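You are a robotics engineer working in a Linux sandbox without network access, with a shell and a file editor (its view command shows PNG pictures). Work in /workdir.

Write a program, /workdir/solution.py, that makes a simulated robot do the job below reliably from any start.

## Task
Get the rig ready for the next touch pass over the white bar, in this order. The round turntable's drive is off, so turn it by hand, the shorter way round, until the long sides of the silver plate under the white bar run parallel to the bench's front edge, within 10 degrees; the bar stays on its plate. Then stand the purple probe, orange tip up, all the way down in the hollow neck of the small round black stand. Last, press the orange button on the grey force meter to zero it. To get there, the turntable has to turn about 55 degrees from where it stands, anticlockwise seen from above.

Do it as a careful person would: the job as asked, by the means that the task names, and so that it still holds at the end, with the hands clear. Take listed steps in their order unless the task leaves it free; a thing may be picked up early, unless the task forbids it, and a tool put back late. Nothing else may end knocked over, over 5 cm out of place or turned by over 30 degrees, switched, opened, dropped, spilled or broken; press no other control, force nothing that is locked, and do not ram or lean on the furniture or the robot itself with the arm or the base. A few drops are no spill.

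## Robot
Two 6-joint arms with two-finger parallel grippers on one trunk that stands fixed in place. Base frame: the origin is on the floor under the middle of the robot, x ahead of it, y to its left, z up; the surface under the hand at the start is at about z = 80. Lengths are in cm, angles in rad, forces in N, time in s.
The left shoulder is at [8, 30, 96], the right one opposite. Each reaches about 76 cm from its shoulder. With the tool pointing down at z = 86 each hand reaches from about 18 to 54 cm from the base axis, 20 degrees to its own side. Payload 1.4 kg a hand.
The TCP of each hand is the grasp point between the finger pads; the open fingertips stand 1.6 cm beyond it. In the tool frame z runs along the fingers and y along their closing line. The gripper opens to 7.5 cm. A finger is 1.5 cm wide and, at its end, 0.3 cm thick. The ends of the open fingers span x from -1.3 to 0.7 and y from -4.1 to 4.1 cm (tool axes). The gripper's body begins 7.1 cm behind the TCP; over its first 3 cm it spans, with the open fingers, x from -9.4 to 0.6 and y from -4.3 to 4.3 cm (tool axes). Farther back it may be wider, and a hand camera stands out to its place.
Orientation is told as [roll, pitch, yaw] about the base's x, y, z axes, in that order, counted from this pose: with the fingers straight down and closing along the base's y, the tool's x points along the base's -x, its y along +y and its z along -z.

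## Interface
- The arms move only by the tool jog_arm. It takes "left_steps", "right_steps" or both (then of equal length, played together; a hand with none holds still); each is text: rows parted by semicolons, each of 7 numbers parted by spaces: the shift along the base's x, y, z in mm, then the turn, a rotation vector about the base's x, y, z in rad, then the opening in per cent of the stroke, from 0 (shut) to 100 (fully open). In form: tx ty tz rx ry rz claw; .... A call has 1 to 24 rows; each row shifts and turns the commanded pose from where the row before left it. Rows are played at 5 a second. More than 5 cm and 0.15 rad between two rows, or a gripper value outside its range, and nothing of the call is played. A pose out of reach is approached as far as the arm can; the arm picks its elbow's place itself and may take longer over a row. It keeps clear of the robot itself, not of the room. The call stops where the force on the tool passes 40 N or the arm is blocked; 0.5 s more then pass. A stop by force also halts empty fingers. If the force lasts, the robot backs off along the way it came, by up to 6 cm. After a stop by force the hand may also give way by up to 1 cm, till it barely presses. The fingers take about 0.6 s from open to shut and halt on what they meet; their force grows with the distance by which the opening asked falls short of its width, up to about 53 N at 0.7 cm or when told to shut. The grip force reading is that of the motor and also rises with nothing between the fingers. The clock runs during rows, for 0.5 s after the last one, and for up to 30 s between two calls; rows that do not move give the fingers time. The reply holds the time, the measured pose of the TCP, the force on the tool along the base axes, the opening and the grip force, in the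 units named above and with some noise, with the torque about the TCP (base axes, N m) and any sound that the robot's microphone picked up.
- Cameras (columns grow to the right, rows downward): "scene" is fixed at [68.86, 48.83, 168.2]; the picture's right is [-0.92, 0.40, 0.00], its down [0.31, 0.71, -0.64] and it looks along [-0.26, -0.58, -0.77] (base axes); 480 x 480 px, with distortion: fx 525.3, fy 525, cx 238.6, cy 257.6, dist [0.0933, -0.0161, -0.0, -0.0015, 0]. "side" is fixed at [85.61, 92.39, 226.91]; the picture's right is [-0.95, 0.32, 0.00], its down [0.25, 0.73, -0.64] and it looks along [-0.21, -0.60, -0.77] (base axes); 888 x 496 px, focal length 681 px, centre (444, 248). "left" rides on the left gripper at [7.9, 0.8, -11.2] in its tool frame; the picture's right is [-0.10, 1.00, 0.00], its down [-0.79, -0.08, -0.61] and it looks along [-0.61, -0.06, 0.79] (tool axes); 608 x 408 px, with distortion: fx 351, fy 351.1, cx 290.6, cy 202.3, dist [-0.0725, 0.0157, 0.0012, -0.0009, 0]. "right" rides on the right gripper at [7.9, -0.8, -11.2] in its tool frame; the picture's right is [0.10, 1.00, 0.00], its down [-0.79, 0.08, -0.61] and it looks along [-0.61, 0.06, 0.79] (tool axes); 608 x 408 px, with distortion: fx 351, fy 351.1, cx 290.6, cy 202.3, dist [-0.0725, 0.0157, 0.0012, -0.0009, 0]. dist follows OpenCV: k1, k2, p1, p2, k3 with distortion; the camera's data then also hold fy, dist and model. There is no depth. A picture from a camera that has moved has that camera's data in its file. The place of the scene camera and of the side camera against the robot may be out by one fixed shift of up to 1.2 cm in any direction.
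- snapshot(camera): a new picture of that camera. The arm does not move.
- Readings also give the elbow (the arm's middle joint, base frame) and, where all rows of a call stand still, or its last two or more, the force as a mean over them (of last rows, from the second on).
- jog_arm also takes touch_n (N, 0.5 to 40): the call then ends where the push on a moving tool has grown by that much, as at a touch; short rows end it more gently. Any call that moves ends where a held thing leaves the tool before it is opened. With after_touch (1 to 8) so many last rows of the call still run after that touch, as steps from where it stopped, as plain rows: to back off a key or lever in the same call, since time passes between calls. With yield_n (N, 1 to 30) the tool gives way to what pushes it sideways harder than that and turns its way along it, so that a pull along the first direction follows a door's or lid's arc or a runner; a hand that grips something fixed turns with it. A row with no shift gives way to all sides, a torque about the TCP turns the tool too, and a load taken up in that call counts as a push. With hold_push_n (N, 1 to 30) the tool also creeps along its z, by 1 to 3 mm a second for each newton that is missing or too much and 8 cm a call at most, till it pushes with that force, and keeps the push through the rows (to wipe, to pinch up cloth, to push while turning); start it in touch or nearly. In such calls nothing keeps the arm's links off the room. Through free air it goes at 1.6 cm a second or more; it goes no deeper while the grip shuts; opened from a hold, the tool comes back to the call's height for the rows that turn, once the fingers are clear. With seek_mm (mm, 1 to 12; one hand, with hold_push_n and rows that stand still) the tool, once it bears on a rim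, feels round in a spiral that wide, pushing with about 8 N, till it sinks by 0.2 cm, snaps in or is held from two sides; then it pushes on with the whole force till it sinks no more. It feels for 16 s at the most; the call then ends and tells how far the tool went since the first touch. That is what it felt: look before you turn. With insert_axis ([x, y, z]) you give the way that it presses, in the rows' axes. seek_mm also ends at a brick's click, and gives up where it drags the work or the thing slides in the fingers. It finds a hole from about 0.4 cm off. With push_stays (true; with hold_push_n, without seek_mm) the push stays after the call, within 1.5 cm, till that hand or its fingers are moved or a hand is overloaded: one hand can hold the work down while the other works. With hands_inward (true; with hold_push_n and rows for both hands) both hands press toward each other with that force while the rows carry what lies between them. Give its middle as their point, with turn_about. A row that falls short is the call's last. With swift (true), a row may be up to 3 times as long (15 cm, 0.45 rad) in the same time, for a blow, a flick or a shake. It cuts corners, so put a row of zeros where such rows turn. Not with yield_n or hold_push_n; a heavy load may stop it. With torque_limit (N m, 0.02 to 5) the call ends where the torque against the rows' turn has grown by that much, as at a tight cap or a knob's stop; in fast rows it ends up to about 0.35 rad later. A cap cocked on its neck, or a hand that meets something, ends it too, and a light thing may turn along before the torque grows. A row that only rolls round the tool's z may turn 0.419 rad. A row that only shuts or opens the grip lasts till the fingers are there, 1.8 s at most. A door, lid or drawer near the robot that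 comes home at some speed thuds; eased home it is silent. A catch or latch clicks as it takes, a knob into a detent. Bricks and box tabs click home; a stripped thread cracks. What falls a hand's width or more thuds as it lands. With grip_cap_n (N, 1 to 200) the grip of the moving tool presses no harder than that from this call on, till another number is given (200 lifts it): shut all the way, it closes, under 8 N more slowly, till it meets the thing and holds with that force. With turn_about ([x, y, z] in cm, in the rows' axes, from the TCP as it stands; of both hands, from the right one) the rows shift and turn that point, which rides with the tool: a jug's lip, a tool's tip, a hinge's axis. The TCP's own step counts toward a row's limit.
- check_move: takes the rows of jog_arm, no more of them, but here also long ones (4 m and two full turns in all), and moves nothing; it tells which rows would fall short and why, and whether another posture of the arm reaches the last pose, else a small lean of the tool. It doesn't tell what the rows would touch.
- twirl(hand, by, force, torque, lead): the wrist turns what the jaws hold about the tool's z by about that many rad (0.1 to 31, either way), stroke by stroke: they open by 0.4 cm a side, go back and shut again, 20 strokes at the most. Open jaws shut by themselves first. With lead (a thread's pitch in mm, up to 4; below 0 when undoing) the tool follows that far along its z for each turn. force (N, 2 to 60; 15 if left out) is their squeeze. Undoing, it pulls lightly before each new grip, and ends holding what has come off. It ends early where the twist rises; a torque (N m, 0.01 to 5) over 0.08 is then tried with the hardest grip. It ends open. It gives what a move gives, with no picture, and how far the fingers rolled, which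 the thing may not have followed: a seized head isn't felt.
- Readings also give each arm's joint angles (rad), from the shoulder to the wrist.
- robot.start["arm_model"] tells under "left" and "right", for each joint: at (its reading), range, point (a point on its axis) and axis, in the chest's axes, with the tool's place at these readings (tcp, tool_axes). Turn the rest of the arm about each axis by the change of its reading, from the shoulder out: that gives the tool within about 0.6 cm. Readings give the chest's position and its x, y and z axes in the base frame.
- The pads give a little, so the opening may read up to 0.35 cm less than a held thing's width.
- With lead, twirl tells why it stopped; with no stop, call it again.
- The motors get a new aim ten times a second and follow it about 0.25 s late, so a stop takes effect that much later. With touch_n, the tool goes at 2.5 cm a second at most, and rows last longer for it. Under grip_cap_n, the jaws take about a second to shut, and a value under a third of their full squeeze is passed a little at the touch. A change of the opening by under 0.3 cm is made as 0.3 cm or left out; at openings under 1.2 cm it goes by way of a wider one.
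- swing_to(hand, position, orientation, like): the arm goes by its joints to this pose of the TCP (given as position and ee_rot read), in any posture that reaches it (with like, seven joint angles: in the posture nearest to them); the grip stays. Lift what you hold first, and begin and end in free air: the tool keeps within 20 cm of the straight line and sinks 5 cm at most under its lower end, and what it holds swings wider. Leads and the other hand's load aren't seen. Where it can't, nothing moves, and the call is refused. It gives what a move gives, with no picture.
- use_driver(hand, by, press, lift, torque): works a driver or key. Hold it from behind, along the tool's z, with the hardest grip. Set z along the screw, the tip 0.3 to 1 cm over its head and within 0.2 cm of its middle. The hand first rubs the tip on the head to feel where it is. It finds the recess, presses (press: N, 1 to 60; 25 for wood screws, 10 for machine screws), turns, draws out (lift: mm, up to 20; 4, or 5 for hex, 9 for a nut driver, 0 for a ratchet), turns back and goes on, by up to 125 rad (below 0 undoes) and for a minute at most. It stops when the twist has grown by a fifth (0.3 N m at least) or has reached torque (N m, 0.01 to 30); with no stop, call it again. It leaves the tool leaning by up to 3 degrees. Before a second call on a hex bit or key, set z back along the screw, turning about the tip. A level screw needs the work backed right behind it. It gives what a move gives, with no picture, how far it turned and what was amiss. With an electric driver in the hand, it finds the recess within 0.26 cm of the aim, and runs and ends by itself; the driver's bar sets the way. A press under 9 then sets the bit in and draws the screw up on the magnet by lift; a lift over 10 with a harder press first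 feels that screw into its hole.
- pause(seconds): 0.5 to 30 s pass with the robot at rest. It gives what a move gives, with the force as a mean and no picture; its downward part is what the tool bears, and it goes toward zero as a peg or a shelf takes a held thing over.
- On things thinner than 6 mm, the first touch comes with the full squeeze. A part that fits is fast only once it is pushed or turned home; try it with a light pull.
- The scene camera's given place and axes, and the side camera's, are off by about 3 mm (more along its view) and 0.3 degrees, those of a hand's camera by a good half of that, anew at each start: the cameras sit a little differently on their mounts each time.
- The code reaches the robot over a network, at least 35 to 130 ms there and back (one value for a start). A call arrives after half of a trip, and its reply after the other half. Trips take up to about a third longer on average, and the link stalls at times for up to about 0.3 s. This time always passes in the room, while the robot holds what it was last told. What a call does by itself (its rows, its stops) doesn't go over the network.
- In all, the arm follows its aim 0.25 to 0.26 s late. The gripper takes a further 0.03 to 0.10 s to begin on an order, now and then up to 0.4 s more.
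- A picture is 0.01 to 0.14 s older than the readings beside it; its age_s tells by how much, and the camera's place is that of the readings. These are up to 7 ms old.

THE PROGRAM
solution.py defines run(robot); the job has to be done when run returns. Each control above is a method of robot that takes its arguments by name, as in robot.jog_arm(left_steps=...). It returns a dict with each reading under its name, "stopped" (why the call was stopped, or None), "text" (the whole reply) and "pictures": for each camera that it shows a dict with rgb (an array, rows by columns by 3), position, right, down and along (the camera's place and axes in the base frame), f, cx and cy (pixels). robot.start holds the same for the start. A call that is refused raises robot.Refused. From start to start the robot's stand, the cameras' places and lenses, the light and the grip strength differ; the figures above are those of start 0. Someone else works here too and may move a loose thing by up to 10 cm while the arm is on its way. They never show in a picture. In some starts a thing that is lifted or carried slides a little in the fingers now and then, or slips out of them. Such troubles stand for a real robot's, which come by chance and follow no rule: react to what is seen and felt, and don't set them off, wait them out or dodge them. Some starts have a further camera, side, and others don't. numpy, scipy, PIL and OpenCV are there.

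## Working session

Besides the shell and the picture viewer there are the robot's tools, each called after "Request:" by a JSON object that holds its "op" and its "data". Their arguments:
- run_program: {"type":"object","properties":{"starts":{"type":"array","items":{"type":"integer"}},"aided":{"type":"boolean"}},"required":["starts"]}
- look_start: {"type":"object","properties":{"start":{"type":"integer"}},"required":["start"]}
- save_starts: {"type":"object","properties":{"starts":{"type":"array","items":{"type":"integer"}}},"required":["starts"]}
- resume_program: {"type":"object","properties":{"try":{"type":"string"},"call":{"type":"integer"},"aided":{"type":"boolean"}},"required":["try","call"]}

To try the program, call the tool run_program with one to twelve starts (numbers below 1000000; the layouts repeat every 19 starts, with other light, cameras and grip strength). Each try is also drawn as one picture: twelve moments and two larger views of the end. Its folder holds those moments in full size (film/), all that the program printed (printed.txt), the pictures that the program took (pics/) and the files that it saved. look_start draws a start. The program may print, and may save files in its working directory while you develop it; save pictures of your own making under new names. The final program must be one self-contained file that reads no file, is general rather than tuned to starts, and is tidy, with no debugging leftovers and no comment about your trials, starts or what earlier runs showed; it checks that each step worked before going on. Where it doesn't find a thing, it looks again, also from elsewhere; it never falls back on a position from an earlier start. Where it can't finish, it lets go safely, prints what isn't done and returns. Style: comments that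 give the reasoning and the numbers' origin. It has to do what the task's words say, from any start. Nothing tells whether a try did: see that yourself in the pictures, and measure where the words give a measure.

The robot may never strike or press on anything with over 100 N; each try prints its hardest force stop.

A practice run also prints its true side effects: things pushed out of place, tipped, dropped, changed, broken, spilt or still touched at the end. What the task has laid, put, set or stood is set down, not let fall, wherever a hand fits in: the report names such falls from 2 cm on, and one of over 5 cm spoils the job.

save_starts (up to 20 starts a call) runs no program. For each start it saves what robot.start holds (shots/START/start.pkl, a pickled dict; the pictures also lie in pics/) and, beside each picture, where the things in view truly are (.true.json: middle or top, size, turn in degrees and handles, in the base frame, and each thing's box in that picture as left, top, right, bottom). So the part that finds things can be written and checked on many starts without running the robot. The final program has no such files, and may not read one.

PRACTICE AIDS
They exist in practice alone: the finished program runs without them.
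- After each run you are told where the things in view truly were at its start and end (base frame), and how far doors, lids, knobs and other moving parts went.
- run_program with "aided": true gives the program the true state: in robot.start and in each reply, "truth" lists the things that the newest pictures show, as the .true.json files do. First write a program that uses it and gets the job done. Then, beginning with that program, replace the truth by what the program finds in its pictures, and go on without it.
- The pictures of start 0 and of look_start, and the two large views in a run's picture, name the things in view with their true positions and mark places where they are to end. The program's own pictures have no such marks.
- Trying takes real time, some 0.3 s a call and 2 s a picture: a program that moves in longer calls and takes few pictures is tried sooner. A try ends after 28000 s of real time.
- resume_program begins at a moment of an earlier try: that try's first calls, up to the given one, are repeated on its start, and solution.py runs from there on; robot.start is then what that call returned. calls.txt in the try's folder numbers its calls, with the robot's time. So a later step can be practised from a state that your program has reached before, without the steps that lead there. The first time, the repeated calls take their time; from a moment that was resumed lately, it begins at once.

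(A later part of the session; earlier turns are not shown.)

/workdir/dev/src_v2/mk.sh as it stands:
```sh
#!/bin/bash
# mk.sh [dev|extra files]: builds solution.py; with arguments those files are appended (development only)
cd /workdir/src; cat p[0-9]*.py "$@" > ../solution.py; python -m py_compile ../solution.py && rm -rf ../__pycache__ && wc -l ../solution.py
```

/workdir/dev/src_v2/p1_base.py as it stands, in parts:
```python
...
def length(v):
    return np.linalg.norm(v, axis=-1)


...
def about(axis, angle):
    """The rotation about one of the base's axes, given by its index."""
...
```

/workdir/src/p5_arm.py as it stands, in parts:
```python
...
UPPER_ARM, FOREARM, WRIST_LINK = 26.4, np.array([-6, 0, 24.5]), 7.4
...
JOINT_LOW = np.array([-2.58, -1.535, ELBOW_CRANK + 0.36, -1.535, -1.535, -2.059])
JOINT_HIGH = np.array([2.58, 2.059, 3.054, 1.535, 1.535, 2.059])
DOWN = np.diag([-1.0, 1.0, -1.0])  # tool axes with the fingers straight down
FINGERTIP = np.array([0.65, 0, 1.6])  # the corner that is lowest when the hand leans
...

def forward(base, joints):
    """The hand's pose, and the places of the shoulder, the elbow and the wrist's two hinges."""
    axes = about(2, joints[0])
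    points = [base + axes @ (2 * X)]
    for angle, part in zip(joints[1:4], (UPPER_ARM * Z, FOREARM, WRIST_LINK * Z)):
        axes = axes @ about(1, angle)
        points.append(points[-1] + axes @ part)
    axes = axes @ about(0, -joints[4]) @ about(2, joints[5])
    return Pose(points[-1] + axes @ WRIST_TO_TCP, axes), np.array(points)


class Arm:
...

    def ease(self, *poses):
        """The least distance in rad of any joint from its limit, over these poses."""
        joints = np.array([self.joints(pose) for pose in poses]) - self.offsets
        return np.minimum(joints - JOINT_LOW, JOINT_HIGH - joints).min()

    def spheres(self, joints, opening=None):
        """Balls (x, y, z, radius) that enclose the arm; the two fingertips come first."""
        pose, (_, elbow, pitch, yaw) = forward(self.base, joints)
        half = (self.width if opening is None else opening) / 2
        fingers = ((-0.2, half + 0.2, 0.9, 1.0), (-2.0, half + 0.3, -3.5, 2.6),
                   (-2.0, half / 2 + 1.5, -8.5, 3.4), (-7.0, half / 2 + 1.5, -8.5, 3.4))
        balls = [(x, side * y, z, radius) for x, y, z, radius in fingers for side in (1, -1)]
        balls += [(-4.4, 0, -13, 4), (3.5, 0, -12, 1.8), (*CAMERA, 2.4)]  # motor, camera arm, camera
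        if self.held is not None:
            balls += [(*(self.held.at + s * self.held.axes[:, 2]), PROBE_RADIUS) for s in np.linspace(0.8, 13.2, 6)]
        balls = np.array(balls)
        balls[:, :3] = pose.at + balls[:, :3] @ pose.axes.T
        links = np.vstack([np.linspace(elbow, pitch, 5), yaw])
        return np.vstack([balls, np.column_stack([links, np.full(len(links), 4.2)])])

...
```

```bash
cd /workdir; cat src/p7_turn.py src/p8_probe.py src/p9_run.py
```

```text
# ---------------------------------------------------------------- step 1: the turntable
# Posts and wires stand right under the disc, so the rim is not pinched. Shut fingers
# drag the bare half of the disc instead, and never come near the plate or the bar.

TOLD_TURN = rad(55)
DRAG_RADIUS = 8.0  # 2.4 cm inside the rim
BARE_HALF = rad(55)  # so far round from the bare half's middle, the plate's corners are 3 cm away


def plate_heading(table):
    return heading(table.axes[:, 0])


def turn_left(room, goal):
    """What the disc still has to turn, the shorter way round."""
    return wrap(goal - plate_heading(room.table), np.pi)


def locate_table(room):
    spots = [np.array([75, y, DISC_TOP + 2]) for y in (0, 20, -20)]  # across the back of the bench
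    return room.locate("turntable", find_table, spots, 36)


def turn_table(room):
    room.table = locate_table(room)
    room.stand = room.fixed_look(find_stand)  # if in view, to keep the arm off it
    # The task's "about 55 degrees" checks the measured edge, and stands in where it is hidden.
    goal = plate_heading(room.table) + TOLD_TURN
    edge = room.fixed_look(find_front_edge)
    if edge is not None and abs(wrap(edge - goal, np.pi)) < rad(10):
        goal = edge
    for stroke in range(6):
        if abs(turn_left(room, goal)) < rad(3 + stroke):  # well inside the 10 degrees allowed
            return
        drag_disc(room, goal)
        room.table = room.fixed_look(lambda view: find_turned_table(view, room.table)) or locate_table(room)
    if abs(turn_left(room, goal)) > rad(9):
        raise Failed(f"the plate is still {np.degrees(abs(turn_left(room, goal))):.0f} degrees off")


def on_disc(table, axes, phase, height=0):
    """The hand's pose with its fingertip over the drag circle, at that heading from the middle."""
    return placed(axes, FINGERTIP, table.at + DRAG_RADIUS * toward(phase) + height * Z)


def over_disc(table, axes, phase):
    """Where a stroke is approached from: drawn back as well as up, which needs no more reach."""
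    return shifted(on_disc(table, axes, phase, 6), -3 * unit(flat(axes[:, 2])))


def plan_drag(room, tables, angle):
    """The arm, its axes and the phase at which to touch the disc; `tables` has the disc as each arm sees it."""
    options = []
    starts = heading(room.table.axes[:, 1]) + span(BARE_HALF - rad(14), rad(5))
    # The disc trails the fingertip by a sixth of the way and some 10 degrees of play.
    way = 1.2 * angle + np.copysign(rad(10), angle)
    for arm, start, lean in itertools.product(room.arms, starts, rad(np.arange(45, 81, 5))):
        table, phases = tables.get(arm, room.table), start + np.linspace(0, way, 3)
        axes = tool_axes(heading(table.at + DRAG_RADIUS * toward(phases[1]) - arm.base), lean)
        eases = [arm.ease(*(on_disc(table, axes, phase, height) for height in (-1, 3))) for phase in phases]
        # A stroke across the arm's line is the surest: pressing then can't turn the disc.
        skew = abs(wrap(phases[1] - heading(arm.base - table.at)))
        if min(eases[:2]) > 0.05:  # a stroke that reaches half way is still of use
            options.append((min(*eases, 0.2) - 0.15 * skew - 0.1 * lean, arm, table, axes, start))
    for _, arm, table, axes, start in sorted(options, key=lambda option: -option[0]):
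        if room.clearance(arm, arm.joints(on_disc(table, axes, start, 2)), 0, ("fingertips", "bench", "other")) > 0.5:
            return arm, axes, start
    raise Failed("the turntable is out of reach")


def see_disc(room, arm):
    """The disc where this hand sees it; its turn is known better from the fixed camera."""
    for distance in (32, 38):
        if room.face(arm, room.table.at + 2 * Z, distance):
            seen = room.hand_look(arm, lambda view: find_table_near(view, room.table))
            if seen is not None:
                return Pose(seen.at, room.table.axes)
    return room.table


def drag_disc(room, goal):
    """One touch of the disc: drag it as far toward the goal as that touch allows."""
    tables = {}
    # A look corrects the arm's reach by up to 4 cm, after which the other arm may be the better one.
    while True:
        arm, axes, start = plan_drag(room, tables, turn_left(room, goal))
        if arm in tables:
            break
        tables[arm] = see_disc(room, arm)
    table = tables[arm]
    room.travel(arm, over_disc(table, axes, start))
    arm.grip(0)
    arm.settle(on_disc(table, axes, start, 3), 0.6, 2)
    # So far out the arm gives 1.2 N a cm; the disc needs 2 N, and at 4 cm the arm counts as blocked.
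    touching = arm.lower(on_disc(table, axes, start), 2.2, 3.0, 0.6)
    level = arm.pose.at[2]
    for _ in range(8 if touching else 0):
        angle = np.clip(turn_left(room, goal), -rad(30), rad(30))
        tip = arm.pose.at + arm.pose.axes @ FINGERTIP - table.at
        if (abs(angle) < rad(2) or arm.ease(on_disc(table, axes, heading(tip) + angle)) < 0.03
                or abs(wrap(heading(tip) - heading(room.table.axes[:, 1]))) > BARE_HALF
                or abs(length(flat(tip)) - DRAG_RADIUS) > 1.6 or arm.pose.at[2] < level - 1.2):
            break
        played = arm.glide(lambda s: on_disc(table, axes, heading(tip) + s * angle), 0.6)
        seen = room.fixed_look(lambda view: find_turned_table(view, room.table))
        if seen is None or not played:
            break
        room.table = seen
    arm.rise(2)
    arm.shift(5 * Z - 4 * unit(flat(axes[:, 2])))


# ---------------------------------------------------------------- step 2: the probe
# The probe is taken from its tip's side with the fingers leaning some 35 degrees.
# Held upright, the hand then leans down to it and the camera looks along it from
# above, so one picture holds both the butt and the stand's mouth.

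OPENING = 4.0  # 1.2 cm of room on either side of the probe
# Drawn back by these (tool axes), the hand sees all of what it is about to touch.
HOVER, CLOSE = np.array([2.5, 0, -10.5]), np.array([0.8, 0, -3.4])
EASY = 0.04  # rad that a plan leaves to every joint's limit
Grasp = namedtuple("Grasp", "arm held lay")  # lay: where to put it down for a better grip, or None
Entry = namedtuple("Entry", "worth bearing tilt lookout")


def bench_spots(room):
    """Places on the free strip of the bench in front of the instruments, the middle ones first."""
    return [flat(room.table.at) + np.array([-34, y, BENCH]) for y in (11, -11, 0, 22, -22, 36, -36)]


def lays(room):
    """Poses in which the probe could be laid down, well away from the stand."""
    spots = [spot for spot in bench_spots(room)[:5] if length(flat(spot - room.stand.at)) > 14]
    return [Pose(spot + PROBE_RADIUS * Z - PROBE_LENGTH / 2 * along, axes_along(along, -Z))
            for spot in spots for along in toward(rad(np.arange(0, 360, 30)))]


def held_pose(lean, sense=1, grip=GRIP_POINT):
    """The probe in the tool frame when it and the fingertips both rest on the bench."""
    along = sense * np.array([np.cos(lean), 0, -np.sin(lean)])
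    down = np.array([np.sin(lean), 0, np.cos(lean)])
    return Pose(FINGERTIP - PROBE_RADIUS * down - grip * along, axes_along(along, down))


def grip_pose(held, probe):
    """The hand's pose that takes a lying probe so; like that of a held one, its x points down."""
    return hand_for(held, Pose(probe.at, axes_along(probe.axes[:, 2], -Z)))


def at_mouth(stand, held, bearing, tilt=0, ahead=0, height=0):
    """The hand's pose with the probe's top leaning toward the bearing; the butt's place counts from the mouth."""
    butt = stand.at + (STAND_TOP + height) * Z + ahead * toward(bearing)
    return hand_for(held, Pose(butt, about(2, bearing) @ about(1, tilt)))


def backed(pose, by):
    return shifted(pose, pose.axes @ by)


def pick_ease(room, arm, held, probe):
    """How comfortably the arm reaches a lying probe with that grip; below 0 it can't."""
    pose = grip_pose(held, probe)
    ease = arm.ease(pose, backed(pose, HOVER), shifted(pose, 8 * Z))
    if ease > 0 and room.clearance(arm, arm.joints(pose), OPENING, ("bench", "other")) < 0:
        return -0.01
    return ease


def plan_entry(room, arm, held):
    """The best way into the neck: with much tilt, easy to reach and near the arm's present posture."""
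    options, now = [], arm.joints(arm.pose)
    for bearing in rad(np.arange(-180, 180, 10)):
        seated = at_mouth(room.stand, held, bearing, height=-WELL_DEPTH)
        upright = arm.ease(seated, shifted(seated, 7 * Z))
        for tilt, side in itertools.product(rad([30, 22, 14, 0]), (1, -1)) if upright > 0 else ():
            # From 6 cm aside the whole stand shows beside the fingers.
            lookout = shifted(at_mouth(room.stand, held, bearing, tilt, 2 * np.sin(tilt) - 1.5, 4),
                              6 * side * toward(bearing + np.pi / 2))
            ease = min(upright, arm.ease(lookout, *(at_mouth(room.stand, held, bearing, tilt, 0, z) for z in (0, 3))))
            worth = min(ease, 0.1) + 0.2 * ease + 0.3 * tilt - 0.01 * length(arm.joints(lookout) - now)
            if ease > EASY / 2:
                options.append((Entry(worth, bearing, tilt, lookout), seated))
    for entry, seated in sorted(options, key=lambda option: -option[0].worth):
        if room.clearance(arm, arm.joints(seated), 1.6, ("bench", "stand", "other")) > 1:
            return entry
    return None


def plan_grasp(room, probe):
    """A grip that goes straight on to the stand, else one that lays the probe better first."""
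    grips = [(arm, held_pose(rad(lean)), 0.004 * abs(lean - 35)) for arm in room.arms for lean in (28, 35, 42)]
    limits = [entry.worth if entry else -1 for entry in (plan_entry(room, arm, held) for arm, held, _ in grips)]

    def direct(pose):
        return max(((min(pick_ease(room, arm, held, pose), limit) - cost, Grasp(arm, held, None))
                    for (arm, held, cost), limit in zip(grips, limits)), key=lambda option: option[0])

    ease, grasp = direct(probe)
    if ease > EASY:
        return grasp
    if max(limits) <= EASY:
        raise Failed("the stand is out of reach")
    targets = [(lay, direct(lay)[0]) for lay in lays(room)]
    options = []
    for arm, lean, sense, grip in itertools.product(room.arms, (5, 20, 35, 50), (1, -1), (GRIP_POINT, 4.0)):
        held = held_pose(rad(lean), sense, grip)
        ease = pick_ease(room, arm, held, probe)
        for lay, gain in targets if ease > EASY else ():
            both = min(ease, pick_ease(room, arm, held, lay))
            if both > EASY:
                # Easy now and easy afterward, gripped near the middle and carried a short way.
                worth = min(both, 0.25) + gain + 0.05 * grip - 0.003 * length(lay.at - probe.at)
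                options.append((worth, Grasp(arm, held, lay)))
    if not options:
        raise Failed("the probe is out of reach")
    return max(options, key=lambda option: option[0])[1]


def pick_up(room):
    """Takes the probe; returns the grasp that holds it."""
    probe = None
    for _ in range(6):
        probe = probe or room.locate("probe", find_lying_probe, bench_spots(room), 28, LYING)
        arm, held, _ = grasp = plan_grasp(room, probe)
        room.travel(arm, backed(grip_pose(held, probe), HOVER))
        arm.grip(OPENING)
        before, probe = probe, room.hand_look(arm, find_lying_probe, LYING)
        # Someone may have moved it meanwhile; the cameras themselves differ by up to 3 cm.
        if probe is None or length(probe.at - before.at) > 3.5 or probe.axes[:, 2] @ before.axes[:, 2] < 0.96:
            continue
        arm.settle(backed(grip_pose(held, probe), CLOSE), 0.5, 2)
        before, probe = probe, room.hand_look(arm, find_lying_probe, LYING)
        if probe is not None and length(probe.at - before.at) < 2:
            arm.settle(shifted(grip_pose(held, probe), 1.5 * Z), 0.3, 3)
            arm.lower(grip_pose(held, probe), 0.5, 0.4, 0.5)
            arm.relax(0.5)
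            arm.grip(0)
            if 1.1 < arm.width < 1.9:  # the probe is 1.5 cm thick
                arm.held = held
                arm.rise(4)
                return grasp
            arm.grip(OPENING)
        arm.rise(8)
        probe = None
    raise Failed("the probe could not be gripped")


def lay_down(room, arm, lay=None):
    """Set the held probe down on the bench, by default where that is easiest, and let go."""
    def comfort(lay):
        pose = hand_for(arm.held, lay)
        return min(arm.ease(pose, shifted(pose, 8 * Z)), 0.3) - 0.1 * lay.axes[0, 2]  # best with its tip to the robot

    goal = hand_for(arm.held, lay or max(lays(room), key=comfort))
    room.travel(arm, shifted(goal, 7 * Z))
    arm.settle(shifted(goal, 3 * Z), 0.6, 2)
    arm.lower(goal, 0.7, 3, 0.5)
    arm.relax(0.5)
    arm.held = None
    arm.grip(OPENING)
    arm.rise(8)


def approach_stand(room, arm):
    """Bring the probe beside the stand and see it from there. Returns the way in, or None."""
    room.hand_view(arm)  # for how the probe really sits
    for _ in range(5):
        entry = plan_entry(room, arm, arm.held)
        # With under 4.5 cm standing out of the fingers, it would have to drop into the neck.
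        if entry is None or length(arm.held.at - FINGERTIP) < 4.5:
            return None
        room.travel(arm, entry.lookout)
        seen = room.hand_look(arm, find_stand)
        # Where someone has moved the stand, the plan is made anew.
        still = seen is not None and length(flat(seen.at - room.stand.at)) < 3.5
        room.stand = seen or room.locate("stand", find_stand, bench_spots(room), 28)
        if still:
            return entry
    raise Failed("the holding hand does not see the stand")


def depth(room, arm):
    """How far the held probe's butt is below the stand's mouth."""
    return room.stand.at[2] + STAND_TOP - arm.probe.at[2]


def enter(room, arm, entry, aside):
    """Work the butt into the mouth, aiming so many cm beside its middle. Tells whether it sank.

    The neck is only 0.2 cm wider than the probe all round, about what the arm
    scatters by. Leaning, the butt's low edge enters like a wedge from twice as far off.
    """
    def pose(tilt, ahead, low_edge):
        middle = at_mouth(room.stand, arm.held, entry.bearing, tilt, ahead, low_edge + PROBE_RADIUS * np.sin(tilt))
        return shifted(middle, aside * toward(entry.bearing + np.pi / 2))

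    tilt, back = entry.tilt, -0.9 * np.sin(entry.tilt)  # so far back, the low edge is 0.2 cm past the middle
    arm.settle(pose(tilt, back, 3), 0.5, 2)
    # Each step down takes out the error of the one before; the last presses on the rim with about 3 N.
    for height in (2.1, 1.5, 0.9, 0.4, -0.6):
        arm.shift(arm.miss(pose(tilt, back, height)))
    # Forward till its flank lies on the far rim, then upright, pressing down all the while.
    arm.glide(lambda s: pose(tilt, back + 0.9 * s, -0.4 * s), 0.25)
    arm.glide(lambda s: pose(tilt * (1 - s), -0.3 * s, -s), 0.5)
    return depth(room, arm) > 0.6


def seat(room, arm, bearing):
    """Lower the entered probe to the floor of the neck. Tells whether it got there."""
    # The light stand gives way by some millimetres, so it is now where the butt is.
    room.stand = shifted(room.stand, flat(arm.probe.at - room.stand.at))
    arm.line(at_mouth(room.stand, arm.held, bearing, height=-depth(room, arm) - 0.5))
    # Beside the neck it would have sunk too. Where the neck can't be made out round it, sinking
    # twice in one place will do, because the stand has been seen in that place in between.
    again = room.sunk_at is not None and length(flat(room.sunk_at - arm.probe.at)) < 1
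    room.sunk_at = arm.probe.at
    if not again and find_neck(room.hand_view(arm), room.stand) is None:
        return False
    arm.lower(at_mouth(room.stand, arm.held, bearing, height=-WELL_DEPTH), 1.0, 1.5, 0.7)
    return depth(room, arm) > WELL_DEPTH - 1.5  # stuck higher up, it would fall too far or topple


def release(room, arm, bearing):
    """Open, and back away from the standing probe."""
    arm.relax(0.7)
    arm.held, room.probe_stands = None, True
    arm.grip(OPENING + 0.5)
    arm.shift(-5.5 * toward(bearing) + 1.5 * Z)
    arm.rise(3)


def probe_is_home(room, arm):
    """Whether some camera shows it seated: the hand's, a fixed one, or the hand's from farther back."""
    def seated(view):
        return find_seated_probe(view, room.stand)

    room.probe_stands = True  # it may be, so keep clear of it
    room.probe_stands = bool(seated(room.hand_view(arm)) or room.fixed_look(seated)
                             or room.face(arm, room.stand.at + 7 * Z, 32) and seated(room.hand_view(arm)))
    return room.probe_stands


def stand_probe(room):
    trouble = "the probe would not go into the stand"
    for _ in range(8):
        room.stand = room.locate("stand", find_stand, bench_spots(room), 28)
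        entry = None
        try:
            arm, _, lay = pick_up(room)
            for aside in () if lay else (0, 0, 0.25, -0.25, 0, 0.45, -0.45):
                entry = approach_stand(room, arm)
                if entry is None:
                    break
                if enter(room, arm, entry, aside) and seat(room, arm, entry.bearing):
                    release(room, arm, entry.bearing)
                    break
                arm.rise(depth(room, arm) + 4)
            if arm.held is not None:
                lay_down(room, arm, lay)
                continue
        except Slipped as slip:
            trouble = str(slip)
            if entry is None:
                continue
            release(room, arm, entry.bearing)  # lost near the neck, it may have dropped in
        if probe_is_home(room, arm):
            return
    raise Failed(trouble)


# ---------------------------------------------------------------- step 3: the meter

def plan_press(room, button):
    """The arm and the steepest axes that reach the button, the hand clear of the standing probe."""
    options = []
    for arm, lean, skew in itertools.product(room.arms, rad(np.arange(35, 66, 5)), span(rad(31), rad(15))):
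        axes = tool_axes(heading(button.at - arm.base) + skew, lean)
        pose = placed(axes, FINGERTIP, button.at)
        ease = arm.ease(shifted(pose, -2 * Z), shifted(pose, 7 * Z), backed(pose, HOVER))
        if ease > 0.02 and room.clearance(arm, arm.joints(shifted(pose, 5 * Z)), 0, ("bench", "other")) > 1.5:
            options.append((min(ease, 0.35) - 0.5 * lean - 0.1 * abs(skew), arm, axes))
    if not options:
        raise Failed("the orange button is out of reach")
    return max(options, key=lambda option: option[0])[1:]


def zero_meter(room):
    spots = [flat(room.table.at) + np.array([-14, y, BUTTON_TOP]) for y in (-30, -42, -20, 30)]  # beside the turntable
    for _ in range(4):
        button = room.locate("orange button", find_button, spots, 26)
        arm, axes = plan_press(room, button)
        room.travel(arm, backed(placed(axes, FINGERTIP, button.at), HOVER))
        arm.grip(0)
        # Its neighbours are 4.4 cm away: press only what the hand has seen from close by.
        button = find_button_near(room.hand_view(arm), button)
        if button is None:
            continue
        arm.settle(backed(placed(axes, FINGERTIP, button.at), CLOSE), 0.5, 2)
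        button = find_button_near(room.hand_view(arm), button)
        clicks = room.link.clicks
        if button is not None:
            goal = placed(axes, FINGERTIP, button.at)
            arm.settle(shifted(goal, 1.5 * Z), 0.25, 3)
            arm.lower(goal, 1.8, 2.5, 0.5)  # 1.8 cm behind is about 6 N, twice what the button's spring takes
        arm.rise(7)
        if room.link.clicks > clicks:
            return
    raise Failed("the orange button did not click")


# ---------------------------------------------------------------- the job

def run(robot):
    room = Room(robot)
    steps = [("turn the turntable", turn_table), ("stand the probe", stand_probe), ("zero the meter", zero_meter)]
    for index, (_, step) in enumerate(steps):
        try:
            step(room)
        except (Failed, robot.Refused) as reason:
            # The steps have to come in order, so the later ones stay undone too.
            print(f"Not done: {', '.join(name for name, _ in steps[index:])} ({reason}).")
            break
    else:
        print("Done: plate parallel to the front edge, probe in its stand, meter zeroed.")
    for arm in room.arms:
        try:
            if arm.held is not None:
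                lay_down(room, arm)
            room.park(arm)
        except (Failed, robot.Refused) as reason:
            print(f"The {arm.name} hand could not be drawn back ({reason}).")
```

```bash
cd /workdir; cat src/harness.py; echo ------; cat dev/u15.py; echo -----; cat dev/u10.py; echo ----; cat dev/u14.py; echo ----; cat dev/u18.py; echo ---; cat dev/L.py dev/show.py
```

```text
# ======== DEV HARNESS ========
import pickle as _pk, time as _tm, traceback as _tb, sys as _sys
np.set_printoptions(precision=2, suppress=True, linewidth=200)
_LOG = open('log.txt', 'w'); _S = dict(n=0, truth=None, fits=[], room=None, t=0)
def _say(*a): print(*a, file=_LOG, flush=True)
def _tr(where):
    t = {x['name']: x for x in (_S['truth'] or [])}; o = ''
    if 'turntable' in t and 'drag' in where: o += ' ang %.1f' % t['turntable']['now']
    if 'drag' not in where and 'zero' not in where:
        if 'touch probe' in t and 'rubber tip' in t:
            c = np.array(t['touch probe']['centre']); d = unit(np.array(t['rubber tip']['centre']) - c); o += ' butt %s tilt %s dir %.0f' % (c - 6.4 * d, t['touch probe']['tilt'], np.degrees(heading(d)))
        if 'probe stand' in t: o += ' st %s' % t['probe stand']['centre'][:2]
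    if 'tare button' in t and t['tare button']['now'] > .01: o += ' BTN %.2f' % t['tare button']['now']
    return o
_note = Link.note
def _note2(self, reading): self.reading = reading; _S['truth'] = reading.get('truth'); _note(self, reading)
Link.note = _note2
_jog = Link.jog
def _jog2(self, hand, rows):
    r = _jog(self, hand, rows); d = self.reading; _S['n'] += 1
    tot = np.sum([[float(v) for v in x.split()] for x in rows], 0)
    st = [f.name for f in _tb.extract_stack()[:-1] if f.name not in ('play', 'glide', 'line', 'shift', '_jog2', '<genexpr>', 'swing')][-2:]
    arm = _S['room'].arms[hand == 'right']
    t = {x['name']: x for x in (_S['truth'] or [])}
    if ('enter' in st or 'seat' in st) and arm.held is not None and all(k in t for k in ('touch probe', 'rubber tip', 'probe stand')):
        F = about(2, heading(arm.pose.axes[:, 2])); c = np.array(t['touch probe']['centre']); b = c - 6.4 * unit(np.array(t['rubber tip']['centre']) - c)
        _say('%3d t%.0f %s %-12s cmd%s est%s true%s tilt %s%s' % (_S['n'], d['t'], hand[0], '.'.join(st), tot[:3] / 10 @ F, (compose(arm.pose, arm.held).at - _S['room'].stand.at - STAND_TOP * Z) @ F, (b - np.r_[t['probe stand']['centre'][:2], 85.5]) @ F, t['touch probe']['tilt'], ' STOP ' + r if r else ''))
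        return r
    _say('%3d t%.0f %s %-20s n%-2d d%s -> %s w%.1f%s%s%s' % (_S['n'], d['t'], hand[0], '.'.join(st), len(rows), tot[:3] / 10, arm.pose.at, d[hand + '_width'], _tr('.'.join(st)), ' HEARD ' + str(d['heard']) if 'heard' in d else '', ' STOP ' + r if r else ''))
    return r
Link.jog = _jog2
_picture = Link.picture
def _picture2(self, camera):
    new = camera not in self.pictures; p = _picture(self, camera); _S['n'] += new
    if 'tag' not in p:
        p['tag'] = '%03d_%s' % (_S['n'], camera); _pk.dump(dict(pic=p, cam=camera, read={k: x for k, x in self.reading.items() if k not in ('pictures', 'text')}), open('s%s.pkl' % p['tag'], 'wb'))
    return p
Link.picture = _picture2
_vinit = View.__init__
def _vinit2(self, picture, camera, on_hand): _vinit(self, picture, camera, on_hand); self.tag = picture.get('tag')
View.__init__ = _vinit2
_rinit = Room.__init__
def _rinit2(self, robot): _S['room'] = self; _rinit(self, robot)
Room.__init__ = _rinit2
_learn = Arm.learn
def _learn2(self, thing, level):
    r = _learn(self, thing, level); _say('    learn %s off %s -> %s' % (self.name[0], np.degrees(self.offsets[3:]).round(1), r.at)); return r
Arm.learn = _learn2
_fit = View.fit
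def _fit2(self, shape, guess, slack, reach):
    m = _fit(self, shape, guess, slack, reach); _S['fits'].append((shape.__name__, m)); return m
View.fit = _fit2
_ALL = []
def _wrap(name):
    f = globals()[name]
    def g(view, *a):
        _S['fits'] = []; t = _tm.time(); r = f(view, *a); last = _S['fits'][-1][0] if _S['fits'] else None
        fits = sorted([x for x in _S['fits'] if x[0] == last], key=lambda x: -x[1].hits); other = max([x[1] for x in _S['fits'] if x[0] != last], key=lambda m: m.hits, default=None)
        d = r if not isinstance(r, Pose) else '%s z%s x%.1f' % (r.at, r.axes[:, 2], np.degrees(heading(r.axes[:, 0])))
        _say('    %s %s: %s [%s]%s %.1fs' % (name, view.tag, d, ' '.join('%d/%d' % (m.hits, m.seen) for _, m in fits[:2]), ' stand %s %d/%d' % (other.pose.at, other.hits, other.seen) if other else '', _tm.time() - t))
        _ALL.append(dict(name=name, tag=view.tag, cam=(view.eye, view.axes), args=[tuple(x) for x in a], clear=np.packbits(view.clear), ok=r is not None, best=(fits[0][0], tuple(fits[0][1].pose), fits[0][1][1:]) if fits else None)); _pk.dump(_ALL, open('fits.pkl', 'wb'))
        return r
    globals()[name] = g
for _n in [n for n in list(globals()) if n.startswith('find_')]: _wrap(_n)
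------
from L import *
def truth(read):
    t={x['name']:x for x in read['truth']}
    if not all(k in t for k in ('touch probe','rubber tip','probe stand')): return None
    c=np.array(t['touch probe']['centre']); d=unit(np.array(t['rubber tip']['centre'])-c)
    return c-6.4*d,d,np.array(t['probe stand']['centre'])
def data(runs):
  D={}
  for run in runs:
    for v,f in runfits(run,'held_probe,mouth'):
      if not f['best']: continue
      if f['name']=='find_held_probe': pr,hand=Pose(*f['best'][1]),f['args'][0]; continue
      T=truth(v.read)
      if T:
        k=(run,'in' if T[0][2]<85.3 else 'hov')
        if len(D.setdefault(k,[]))<12: D[k].append((v,pr,hand,f['args'][0],T))
  return D
def mouth_shape(eye):
    shape = Outline(eye)
    shape.arc(0, STAND_RADIUS, -65, 65, 36, GREY, 1)
    shape.arc(BRIM_TOP, STAND_RADIUS, -65, 65, 36, GREY, -1)
    shape.arc(BRIM_TOP, STAND_RADIUS, 85, 275, 52, GREY, 0)
    shape.arc(NECK_FOOT, NECK_RADIUS, -70, 70, 18, GREY, 1)
    shape.arc(STAND_TOP, MOUTH_RADIUS, -170, 170, 54, GREY, 1)
    return shape.arrays()
def find2(view, stand, shape, er, zs):
    old=view.clear; view.clear=cv2.erode(old,np.ones((er,er),np.uint8))
    places = stand.at + grid(span(1.0, 0.1), span(1.0, 0.1), span(zs,.3))
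    slack = [0.5, 0.5, 0.3, rad(0.5), rad(0.5), rad(0.5)]
    matches = [view.fit(shape, guess, slack, 0.2) for guess in likely_poses(view, shape, places, stand.axes, 3, 0.1, 14)]
    view.clear=old
    return max(matches, key=lambda m: m.hits)
def test(name,fn,D,show=None):
  ims=[]
  print(name)
  for k,items in D.items():
    rows=[];pri=[]
    for v,pr,hand,g,T in items:
        F=about(2,heading(hand.axes[:,2])); m=fn(v,g); st=m.pose
        tr=(T[0]-np.r_[T[2][:2],85.5])@F
        rows.append(np.r_[(pr.at-st.at-STAND_TOP*st.axes[:,2])@F-tr,m.hits,m.hits/max(m.seen,1)]); pri.append((pr.at-g.at-STAND_TOP*Z)@F-tr)
        if show and len(rows)<=show[1]: ims.append(draw(v,show[0],st,200,text='%s %d/%d'%(v.tag[:14],m.hits,m.seen)))
    r=np.array(rows); print('  ',*k,len(r),'mean',r.mean(0)[:3],'max',np.abs(r).max(0)[:2],'minhits',r.min(0)[3:],'prior',np.mean(pri,0),np.abs(pri).max(0)[:2])
  if show: mont(ims,'/workdir/v/a.png',8,gamma=.7)
if __name__=='__main__':
  D=data(['020_start2','020_start0','020_start9','019_start3','023_start2','023_start9'])
  test('old',lambda v,g:find2(v,g,stand_shape,1,0),D)
  test('new',lambda v,g:find2(v,g,mouth_shape,5,.3),D,(mouth_shape,3))
-----
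from L import *
class R: start=start(0)[0]
for o in ([0,0],[0,5],[-5,5],[-5,10]):
  for offs in ((0,0),(-8,0),(-8,-8),(8,8),(-11,-11)):
    room=Room(R)
    for arm,a in zip(room.arms,offs): arm.offsets[3]=rad(a); arm.learn(Pose(np.zeros(3),np.eye(3)),UPRIGHT)
    room.table=table=Pose(np.array([80+o[0],o[1],91.]),about(2,rad(35))); room.stand=Pose(np.array([50+o[0],-10+o[1],80.]),np.eye(3))
    try:
        arm,axes,st=plan_drag(room,{},rad(55)); print(o,offs,arm.name,'lean %.0f start %.0f'%(deg(np.arccos(-axes[2,2])),deg(st)),np.array([arm.ease(over_disc(table,axes,st))]+[arm.ease(on_disc(table,axes,st+rad(a),h)) for a in (0,70) for h in (3,0)]+[room.clearance(arm,arm.joints(over_disc(table,axes,st)))]))
    except Failed as e: print(o,offs,e)
----
from L import *
class Lk: pass
lk=Lk(); lk.hands={n:Pose(np.array([40,30*s,88.5]),DOWN) for n,s in(('left',1),('right',-1))}; lk.widths=dict(left=1.5,right=1.5)
def pose(st,held,b,tilt,h):
    c=np.cross(Z,toward(b)); return hand_for(held,Pose(st+(STAND_TOP+h)*Z,turn(tilt*c)@axes_along(Z,toward(b))))
for st in [(50,-10),(45,0),(50,-5),(45,-5),(55,-15),(38,-8)]:
  st=np.array([*st,80.])
  for n in ('right','left'):
    arm=Arm(lk,n)
    for lean in (35,):
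      held=held_pose(rad(lean)); out=[]
      for th in (0,22,30,38):
        bs=np.arange(-180,180,10)
        e=np.array([arm.ease(pose(st,held,rad(b),rad(th),3),pose(st,held,rad(b),rad(th),-.5),pose(st,held,rad(b),0,-1.5),pose(st,held,rad(b),0,-4.7)) for b in bs])
        p=bs>heading(st-arm.base)*57.3; p&=bs<heading(st-arm.base)*57.3+180
        out.append('th%d: '%th+' '.join('%4d %.2f'%(bs[m][np.argmax(e[m])],e[m].max()) for m in(p,~p)))
      print(st[:2],n[0],lean,' | '.join(out))
----
import re,sys,glob,numpy as np
np.set_printoptions(precision=2,suppress=True,linewidth=200)
for d in sorted(sum([glob.glob('/workdir/runs/%s*'%r) for r in sys.argv[1].split(',')],[])):
    groups=[];prev=False
    for l in open(d+'/log.txt'):
        m=re.search(r' (\w) \S*enter\S* +cmd\[(.*?)\] est\[(.*?)\] true\[(.*?)\] tilt (\d+)',l)
        if m:
            if not prev: groups.append([])
            groups[-1].append((m[1],*[np.array(m[i].split(),float) for i in (2,3,4)],int(m[5])))
        prev=bool(m)
    for g in groups:
        k=min(len(g),len(g)-3) if len(g)>5 else len(g)
        e=np.array([x[2]-x[3] for x in g[:k]])
        print(d.split('/')[-1],g[0][0],'tilt',g[0][4],'est-true',np.median(e,0),'last hover',g[k-1][3],'end',g[-1][3])
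---
# loads the src parts plus dev helpers
import glob as _g, pickle, json, sys, time
for _f in sorted(_g.glob('/workdir/src/p*.py')): exec(compile(open(_f).read(),_f,'exec'),globals())
from mont import mont
import glob
np.set_printoptions(precision=2,suppress=True,linewidth=170)
deg=np.degrees
def load(f): return pickle.load(open(sorted(glob.glob(f if f[0]=='/' else '/workdir/'+f))[0],'rb'))
def start(i):
    s=load(f'shots/{i}/start.pkl'); T={}
    for n in s['pictures']: T.update({t['name']:t for t in json.load(open(f'/workdir/shots/{i}/pics/000_{n}.true.json'))['things']})
    return s,T
def draw(v,shape,pose,size=300,pad=8,text='',dots=True):
    P,N,l,s=v.edges(shape,pose); uv=v.project(P); off,st=v.nearest_edges(P,N,l,s,2); seen=v.shows(P)
    u=uv[seen] if seen.any() else uv
    lo,hi=u.min(0)-pad,u.max(0)+pad; k=(hi-lo).max()/size; o=(lo+hi)/2-k*size/2
    im=cv2.warpAffine(np.clip(v.rgb,0,255).astype(np.uint8),np.array([[k,0,o[0]],[0,k,o[1]]]),(size,size),flags=cv2.WARP_INVERSE_MAP|cv2.INTER_CUBIC)
    if dots:
      for p,a,b,c in zip((uv-o)/k,off,st,seen):
        if np.abs(p).max()<5000: cv2.circle(im,tuple(np.round(p).astype(int)),1,(0,0,255) if not c else (0,255,0) if abs(a)<1 and b>4.8 else (255,0,0),-1)
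    cv2.putText(im,text,(3,12),0,.42,(0,255,255),1); return im
def fit_dims(items,shape,names,rounds=8,widths=(3,2)):
    "items: [view,pose,slack]; names: (global name, index or None)"
    G=globals()
    def get(): return np.array([G[n] if i is None else G[n][i] for n,i in names],float)
    def put(x):
        for (n,i),a in zip(names,x):
            if i is None: G[n]=a
            else: t=list(G[n]); t[i]=a; G[n]=tuple(t)
    for r in range(rounds):
        x=get(); H=np.eye(len(x))*10; g=np.zeros(len(x))
        for it in items:
            v,guess,slack=it[:3]; pose=it[3] if len(it)>3 else guess
            pose=Pose(pose.at,pose.axes); m=v.fit(shape,pose,slack,.05); pose=m.pose; it[3:]=[pose,m]
            P,N,l,s=v.edges(shape,pose); off,st=v.nearest_edges(P,N,l,s,widths[0]); sl=N/np.sum(N*N,-1,keepdims=True)
            w=np.clip((st-3)/6,0,1)*v.shows(P)/(1+(off/1.2)**2)**2
            D=[]
            for e in np.eye(len(x))*1e-3: put(x+e); D.append(np.sum((v.edges(shape,pose)[0]-P)*sl,1)/1e-3)
            put(x); D=np.array(D).T; J=np.c_[sl,np.cross(P-pose.at,sl)]
            A=J.T@(w[:,None]*J)+np.diag(np.array(slack,float)**-2); B=J.T@(w[:,None]*D)
            H+=D.T@(w[:,None]*D)-B.T@np.linalg.solve(A,B); g+=D.T@(w*off)-B.T@np.linalg.solve(A,J.T@(w*off))
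        put(x+np.linalg.solve(H,g))
    print([(n,i,round(float(a),2)) for (n,i),a in zip(names,get())])
def real(E): return [a[length(E[1])>0] for a in E]
def ms(m): return '%d/%d/%d'%m[1:4]
def runfits(run,name=None):
    d=sorted(glob.glob('/workdir/runs/%s*'%run))[0]
    for f in load(d+'/fits.pkl'):
        if name and not any(f['name']=='find_'+n for n in name.split(',')): continue
        s=load(d+'/s%s.pkl'%f['tag']); v=View(s['pic'],Pose(*f['cam']) if 'cam' in f else camera_pose(s['pic']),s['cam'] in('left','right'))
        v.clear=np.unpackbits(f['clear'])[:v.clear.size].reshape(v.clear.shape); v.read=s['read']; v.tag=d.split('/')[-1]+' '+f['tag']
        f['args']=[Pose(*a) for a in f['args']]
        yield v,f
def mkview(p,hand=False): return View(p,camera_pose(p),hand)
from L import *
size=int(sys.argv[3]) if len(sys.argv)>3 else 400
ims=[draw(v,globals()[f['best'][0]],Pose(*f['best'][1]),size,text=v.tag+' %d/%d'%f['best'][2][:2]) for r in sys.argv[1].split(',') for v,f in runfits(r,sys.argv[2]) if f['best']]
mont(ims,'/workdir/v/a.png',min(len(ims),1600//size),gamma=.7)
```

```bash
cd /workdir; cp -r src dev/src_v3; src/mk.sh; cd dev; echo OLD; python u10.py | cut -c1-110; cd ..
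python - <<'EOF'
import re
p='src/p5_arm.py'; s=open(p).read()
old=s[s.index('    def ease(self'):s.index('    def spheres(')]
new='''    def ease(self, *poses):
        """The least distance in rad of any joint from its limit, over these poses."""
        joints = np.array([self.joints(pose) for pose in poses]) - self.offsets
        margins = np.minimum(joints - JOINT_LOW, JOINT_HIGH - joints)
        # A nearly straight elbow gains little reach by a rad, so the reach left counts too.
        return min(margins.min(), (stretch(JOINT_LOW[2]) - stretch(joints[:, 2].min())) / CM_PER_RAD)

'''
s=s.replace(old,new)
s=s.replace('''def forward(base, joints):''','''def stretch(elbow):
    """The distance from shoulder to wrist."""
    return length(UPPER_ARM * Z + about(1, elbow) @ FOREARM)


def forward(base, joints):''')
s=s.replace('''DOWN = np.diag''','''CM_PER_RAD = 14.0  # the reach that a rad of the elbow makes when it is well bent
DOWN = np.diag''')
open(p,'w').write(s)
EOF
sed -i 's/return min(margins.min(), (stretch/return min(margins.min(), (stretch/' src/p5_arm.py
cd dev; echo NEW; python u10.py | cut -c1-110; python u14.py | cut -c1-170
```

```text
1398 ../solution.py
OLD
[0, 0] (0, 0) left lean 75 start 120 [0.49 0.25 0.31 0.31 0.37 4.05]
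[0, 0] (-8, 0) right lean 75 start 165 [0.5  0.26 0.32 0.31 0.36 3.04]
[0, 0] (-8, -8) left lean 80 start 130 [ 0.41  0.1   0.15 -0.14 -0.05  4.18]
[0, 0] (8, 8) right lean 70 start 165 [0.58 0.4  0.47 0.45 0.51 2.89]
[0, 0] (-11, -11) the turntable is out of reach
[0, 5] (0, 0) left lean 70 start 125 [0.51 0.29 0.36 0.32 0.39 4.03]
[0, 5] (-8, 0) left lean 80 start 125 [0.5  0.24 0.29 0.29 0.33 4.12]
[0, 5] (-8, -8) left lean 80 start 125 [0.5  0.24 0.29 0.29 0.33 4.12]
[0, 5] (8, 8) left lean 65 start 125 [0.59 0.42 0.5  0.43 0.51 4.02]
[0, 5] (-11, -11) left lean 80 start 125 [0.38 0.05 0.11 0.13 0.18 4.09]
[-5, 5] (0, 0) left lean 60 start 120 [0.53 0.36 0.45 0.45 0.53 3.62]
[-5, 5] (-8, 0) left lean 65 start 125 [0.49 0.28 0.36 0.3  0.38 3.98]
[-5, 5] (-8, -8) left lean 65 start 125 [0.49 0.28 0.36 0.3  0.38 3.98]
[-5, 5] (8, 8) left lean 55 start 120 [0.57 0.43 0.53 0.5  0.59 3.61]
[-5, 5] (-11, -11) left lean 70 start 125 [0.55 0.34 0.4  0.37 0.43 4.04]
[-5, 10] (0, 0) left lean 55 start 125 [0.48 0.31 0.41 0.38 0.48 3.57]
[-5, 10] (-8, 0) left lean 65 start 125 [0.58 0.4  0.48 0.48 0.55 3.67]
[-5, 10] (-8, -8) left lean 65 start 125 [0.58 0.4  0.48 0.48 0.55 3.67]
[-5, 10] (8, 8) left lean 50 start 125 [0.51 0.37 0.48 0.43 0.53 3.54]
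[-5, 10] (-11, -11) left lean 65 start 125 [0.48 0.27 0.35 0.36 0.44 3.65]
NEW
[0, 0] (0, 0) left lean 80 start 120 [0.37 0.2  0.23 0.24 0.26 4.13]
[0, 0] (-8, 0) right lean 80 start 165 [0.38 0.21 0.23 0.23 0.26 3.11]
[0, 0] (-8, -8) left lean 80 start 135 [ 0.23  0.06  0.08 -0.36 -0.22  4.18]
[0, 0] (8, 8) right lean 70 start 165 [0.34 0.2  0.25 0.24 0.29 2.89]
[0, 0] (-11, -11) the turntable is out of reach
[0, 5] (0, 0) left lean 75 start 125 [0.4  0.24 0.28 0.26 0.3  4.11]
[0, 5] (-8, 0) left lean 80 start 125 [0.28 0.11 0.13 0.13 0.16 4.12]
[0, 5] (-8, -8) left lean 80 start 125 [0.28 0.11 0.13 0.13 0.16 4.12]
[0, 5] (8, 8) left lean 70 start 125 [0.48 0.34 0.39 0.35 0.4  4.1 ]
[0, 5] (-11, -11) left lean 80 start 135 [ 0.25  0.08  0.1  -0.05  0.01  4.18]
[-5, 5] (0, 0) left lean 65 start 120 [0.44 0.31 0.37 0.37 0.43 3.71]
[-5, 5] (-8, 0) left lean 70 start 125 [0.4  0.25 0.29 0.26 0.31 4.07]
[-5, 5] (-8, -8) left lean 70 start 125 [0.4  0.25 0.29 0.26 0.31 4.07]
[-5, 5] (8, 8) left lean 55 start 120 [0.33 0.23 0.3  0.27 0.35 3.61]
[-5, 5] (-11, -11) left lean 75 start 125 [0.43 0.27 0.31 0.29 0.32 4.12]
[-5, 10] (0, 0) left lean 60 start 125 [0.41 0.29 0.35 0.34 0.4  3.65]
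[-5, 10] (-8, 0) left lean 65 start 125 [0.34 0.21 0.26 0.26 0.32 3.67]
[-5, 10] (-8, -8) left lean 65 start 125 [0.34 0.21 0.26 0.26 0.32 3.67]
[-5, 10] (8, 8) left lean 55 start 125 [0.44 0.34 0.41 0.38 0.45 3.63]
[-5, 10] (-11, -11) left lean 70 start 125 [0.39 0.24 0.29 0.3  0.35 3.73]
[ 50. -10.] r 35 th0:   90 0.37  -40 0.34 | th22:   90 0.24  -40 0.22 | th30:   90 0.19  -40 0.17 | th38:   90 0.15  -40 0.13
[ 50. -10.] l 35 th0:   10 -0.13 -100 0.02 | th22:   10 -0.36 -130 -0.36 | th30:   10 -0.36 -130 -0.36 | th38:   10 -0.36 -130 -0.36
[45.  0.] r 35 th0:  100 0.26  -30 0.40 | th22:  100 0.17  -30 0.25 | th30:  100 0.13  -30 0.17 | th38:  100 0.09  -30 0.09
[45.  0.] l 35 th0:   30 0.40 -100 0.26 | th22:   30 0.25 -100 0.17 | th30:   30 0.17 -100 0.13 | th38:   30 0.09 -100 0.09
[50. -5.] r 35 th0:  100 0.22  -40 0.25 | th22:   90 0.12  -40 0.13 | th30:   90 0.08  -30 0.07 | th38:   90 0.05  -30 0.03
[50. -5.] l 35 th0:   20 0.07 -100 0.16 | th22:   20 -0.13  -90 -0.13 | th30:   10 -0.21 -130 -0.36 | th38:   10 -0.36 -130 -0.36
[45. -5.] r 35 th0:  100 0.45  -40 0.32 | th22:  100 0.29  -40 0.31 | th30:  100 0.24  -40 0.27 | th38:  100 0.18  -40 0.21
[45. -5.] l 35 th0:   20 0.21 -110 0.19 | th22:   20 0.14 -100 0.06 | th30:   20 0.04 -100 0.03 | th38:   10 -0.12 -100 -0.18
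[ 55. -15.] r 35 th0:   80 0.25  -50 0.30 | th22:   80 0.17  -50 0.13 | th30:   80 0.10  -50 0.05 | th38:   80 -0.02  -40 -0.02
[ 55. -15.] l 35 th0:   10 -0.36  -90 -0.30 | th22:   10 -0.36 -130 -0.36 | th30:   10 -0.36 -130 -0.36 | th38:   10 -0.36 -130 -0.36
[38. -8.] r 35 th0:  100 0.53  -30 0.50 | th22:  110 0.39  -40 0.41 | th30:  110 0.39  -40 0.40 | th38:  110 0.36  -40 0.34
[38. -8.] l 35 th0:   20 0.30 -120 0.29 | th22:   20 0.18 -120 0.18 | th30:   20 0.11 -120 0.11 | th38:   20 0.04 -110 0.04
```

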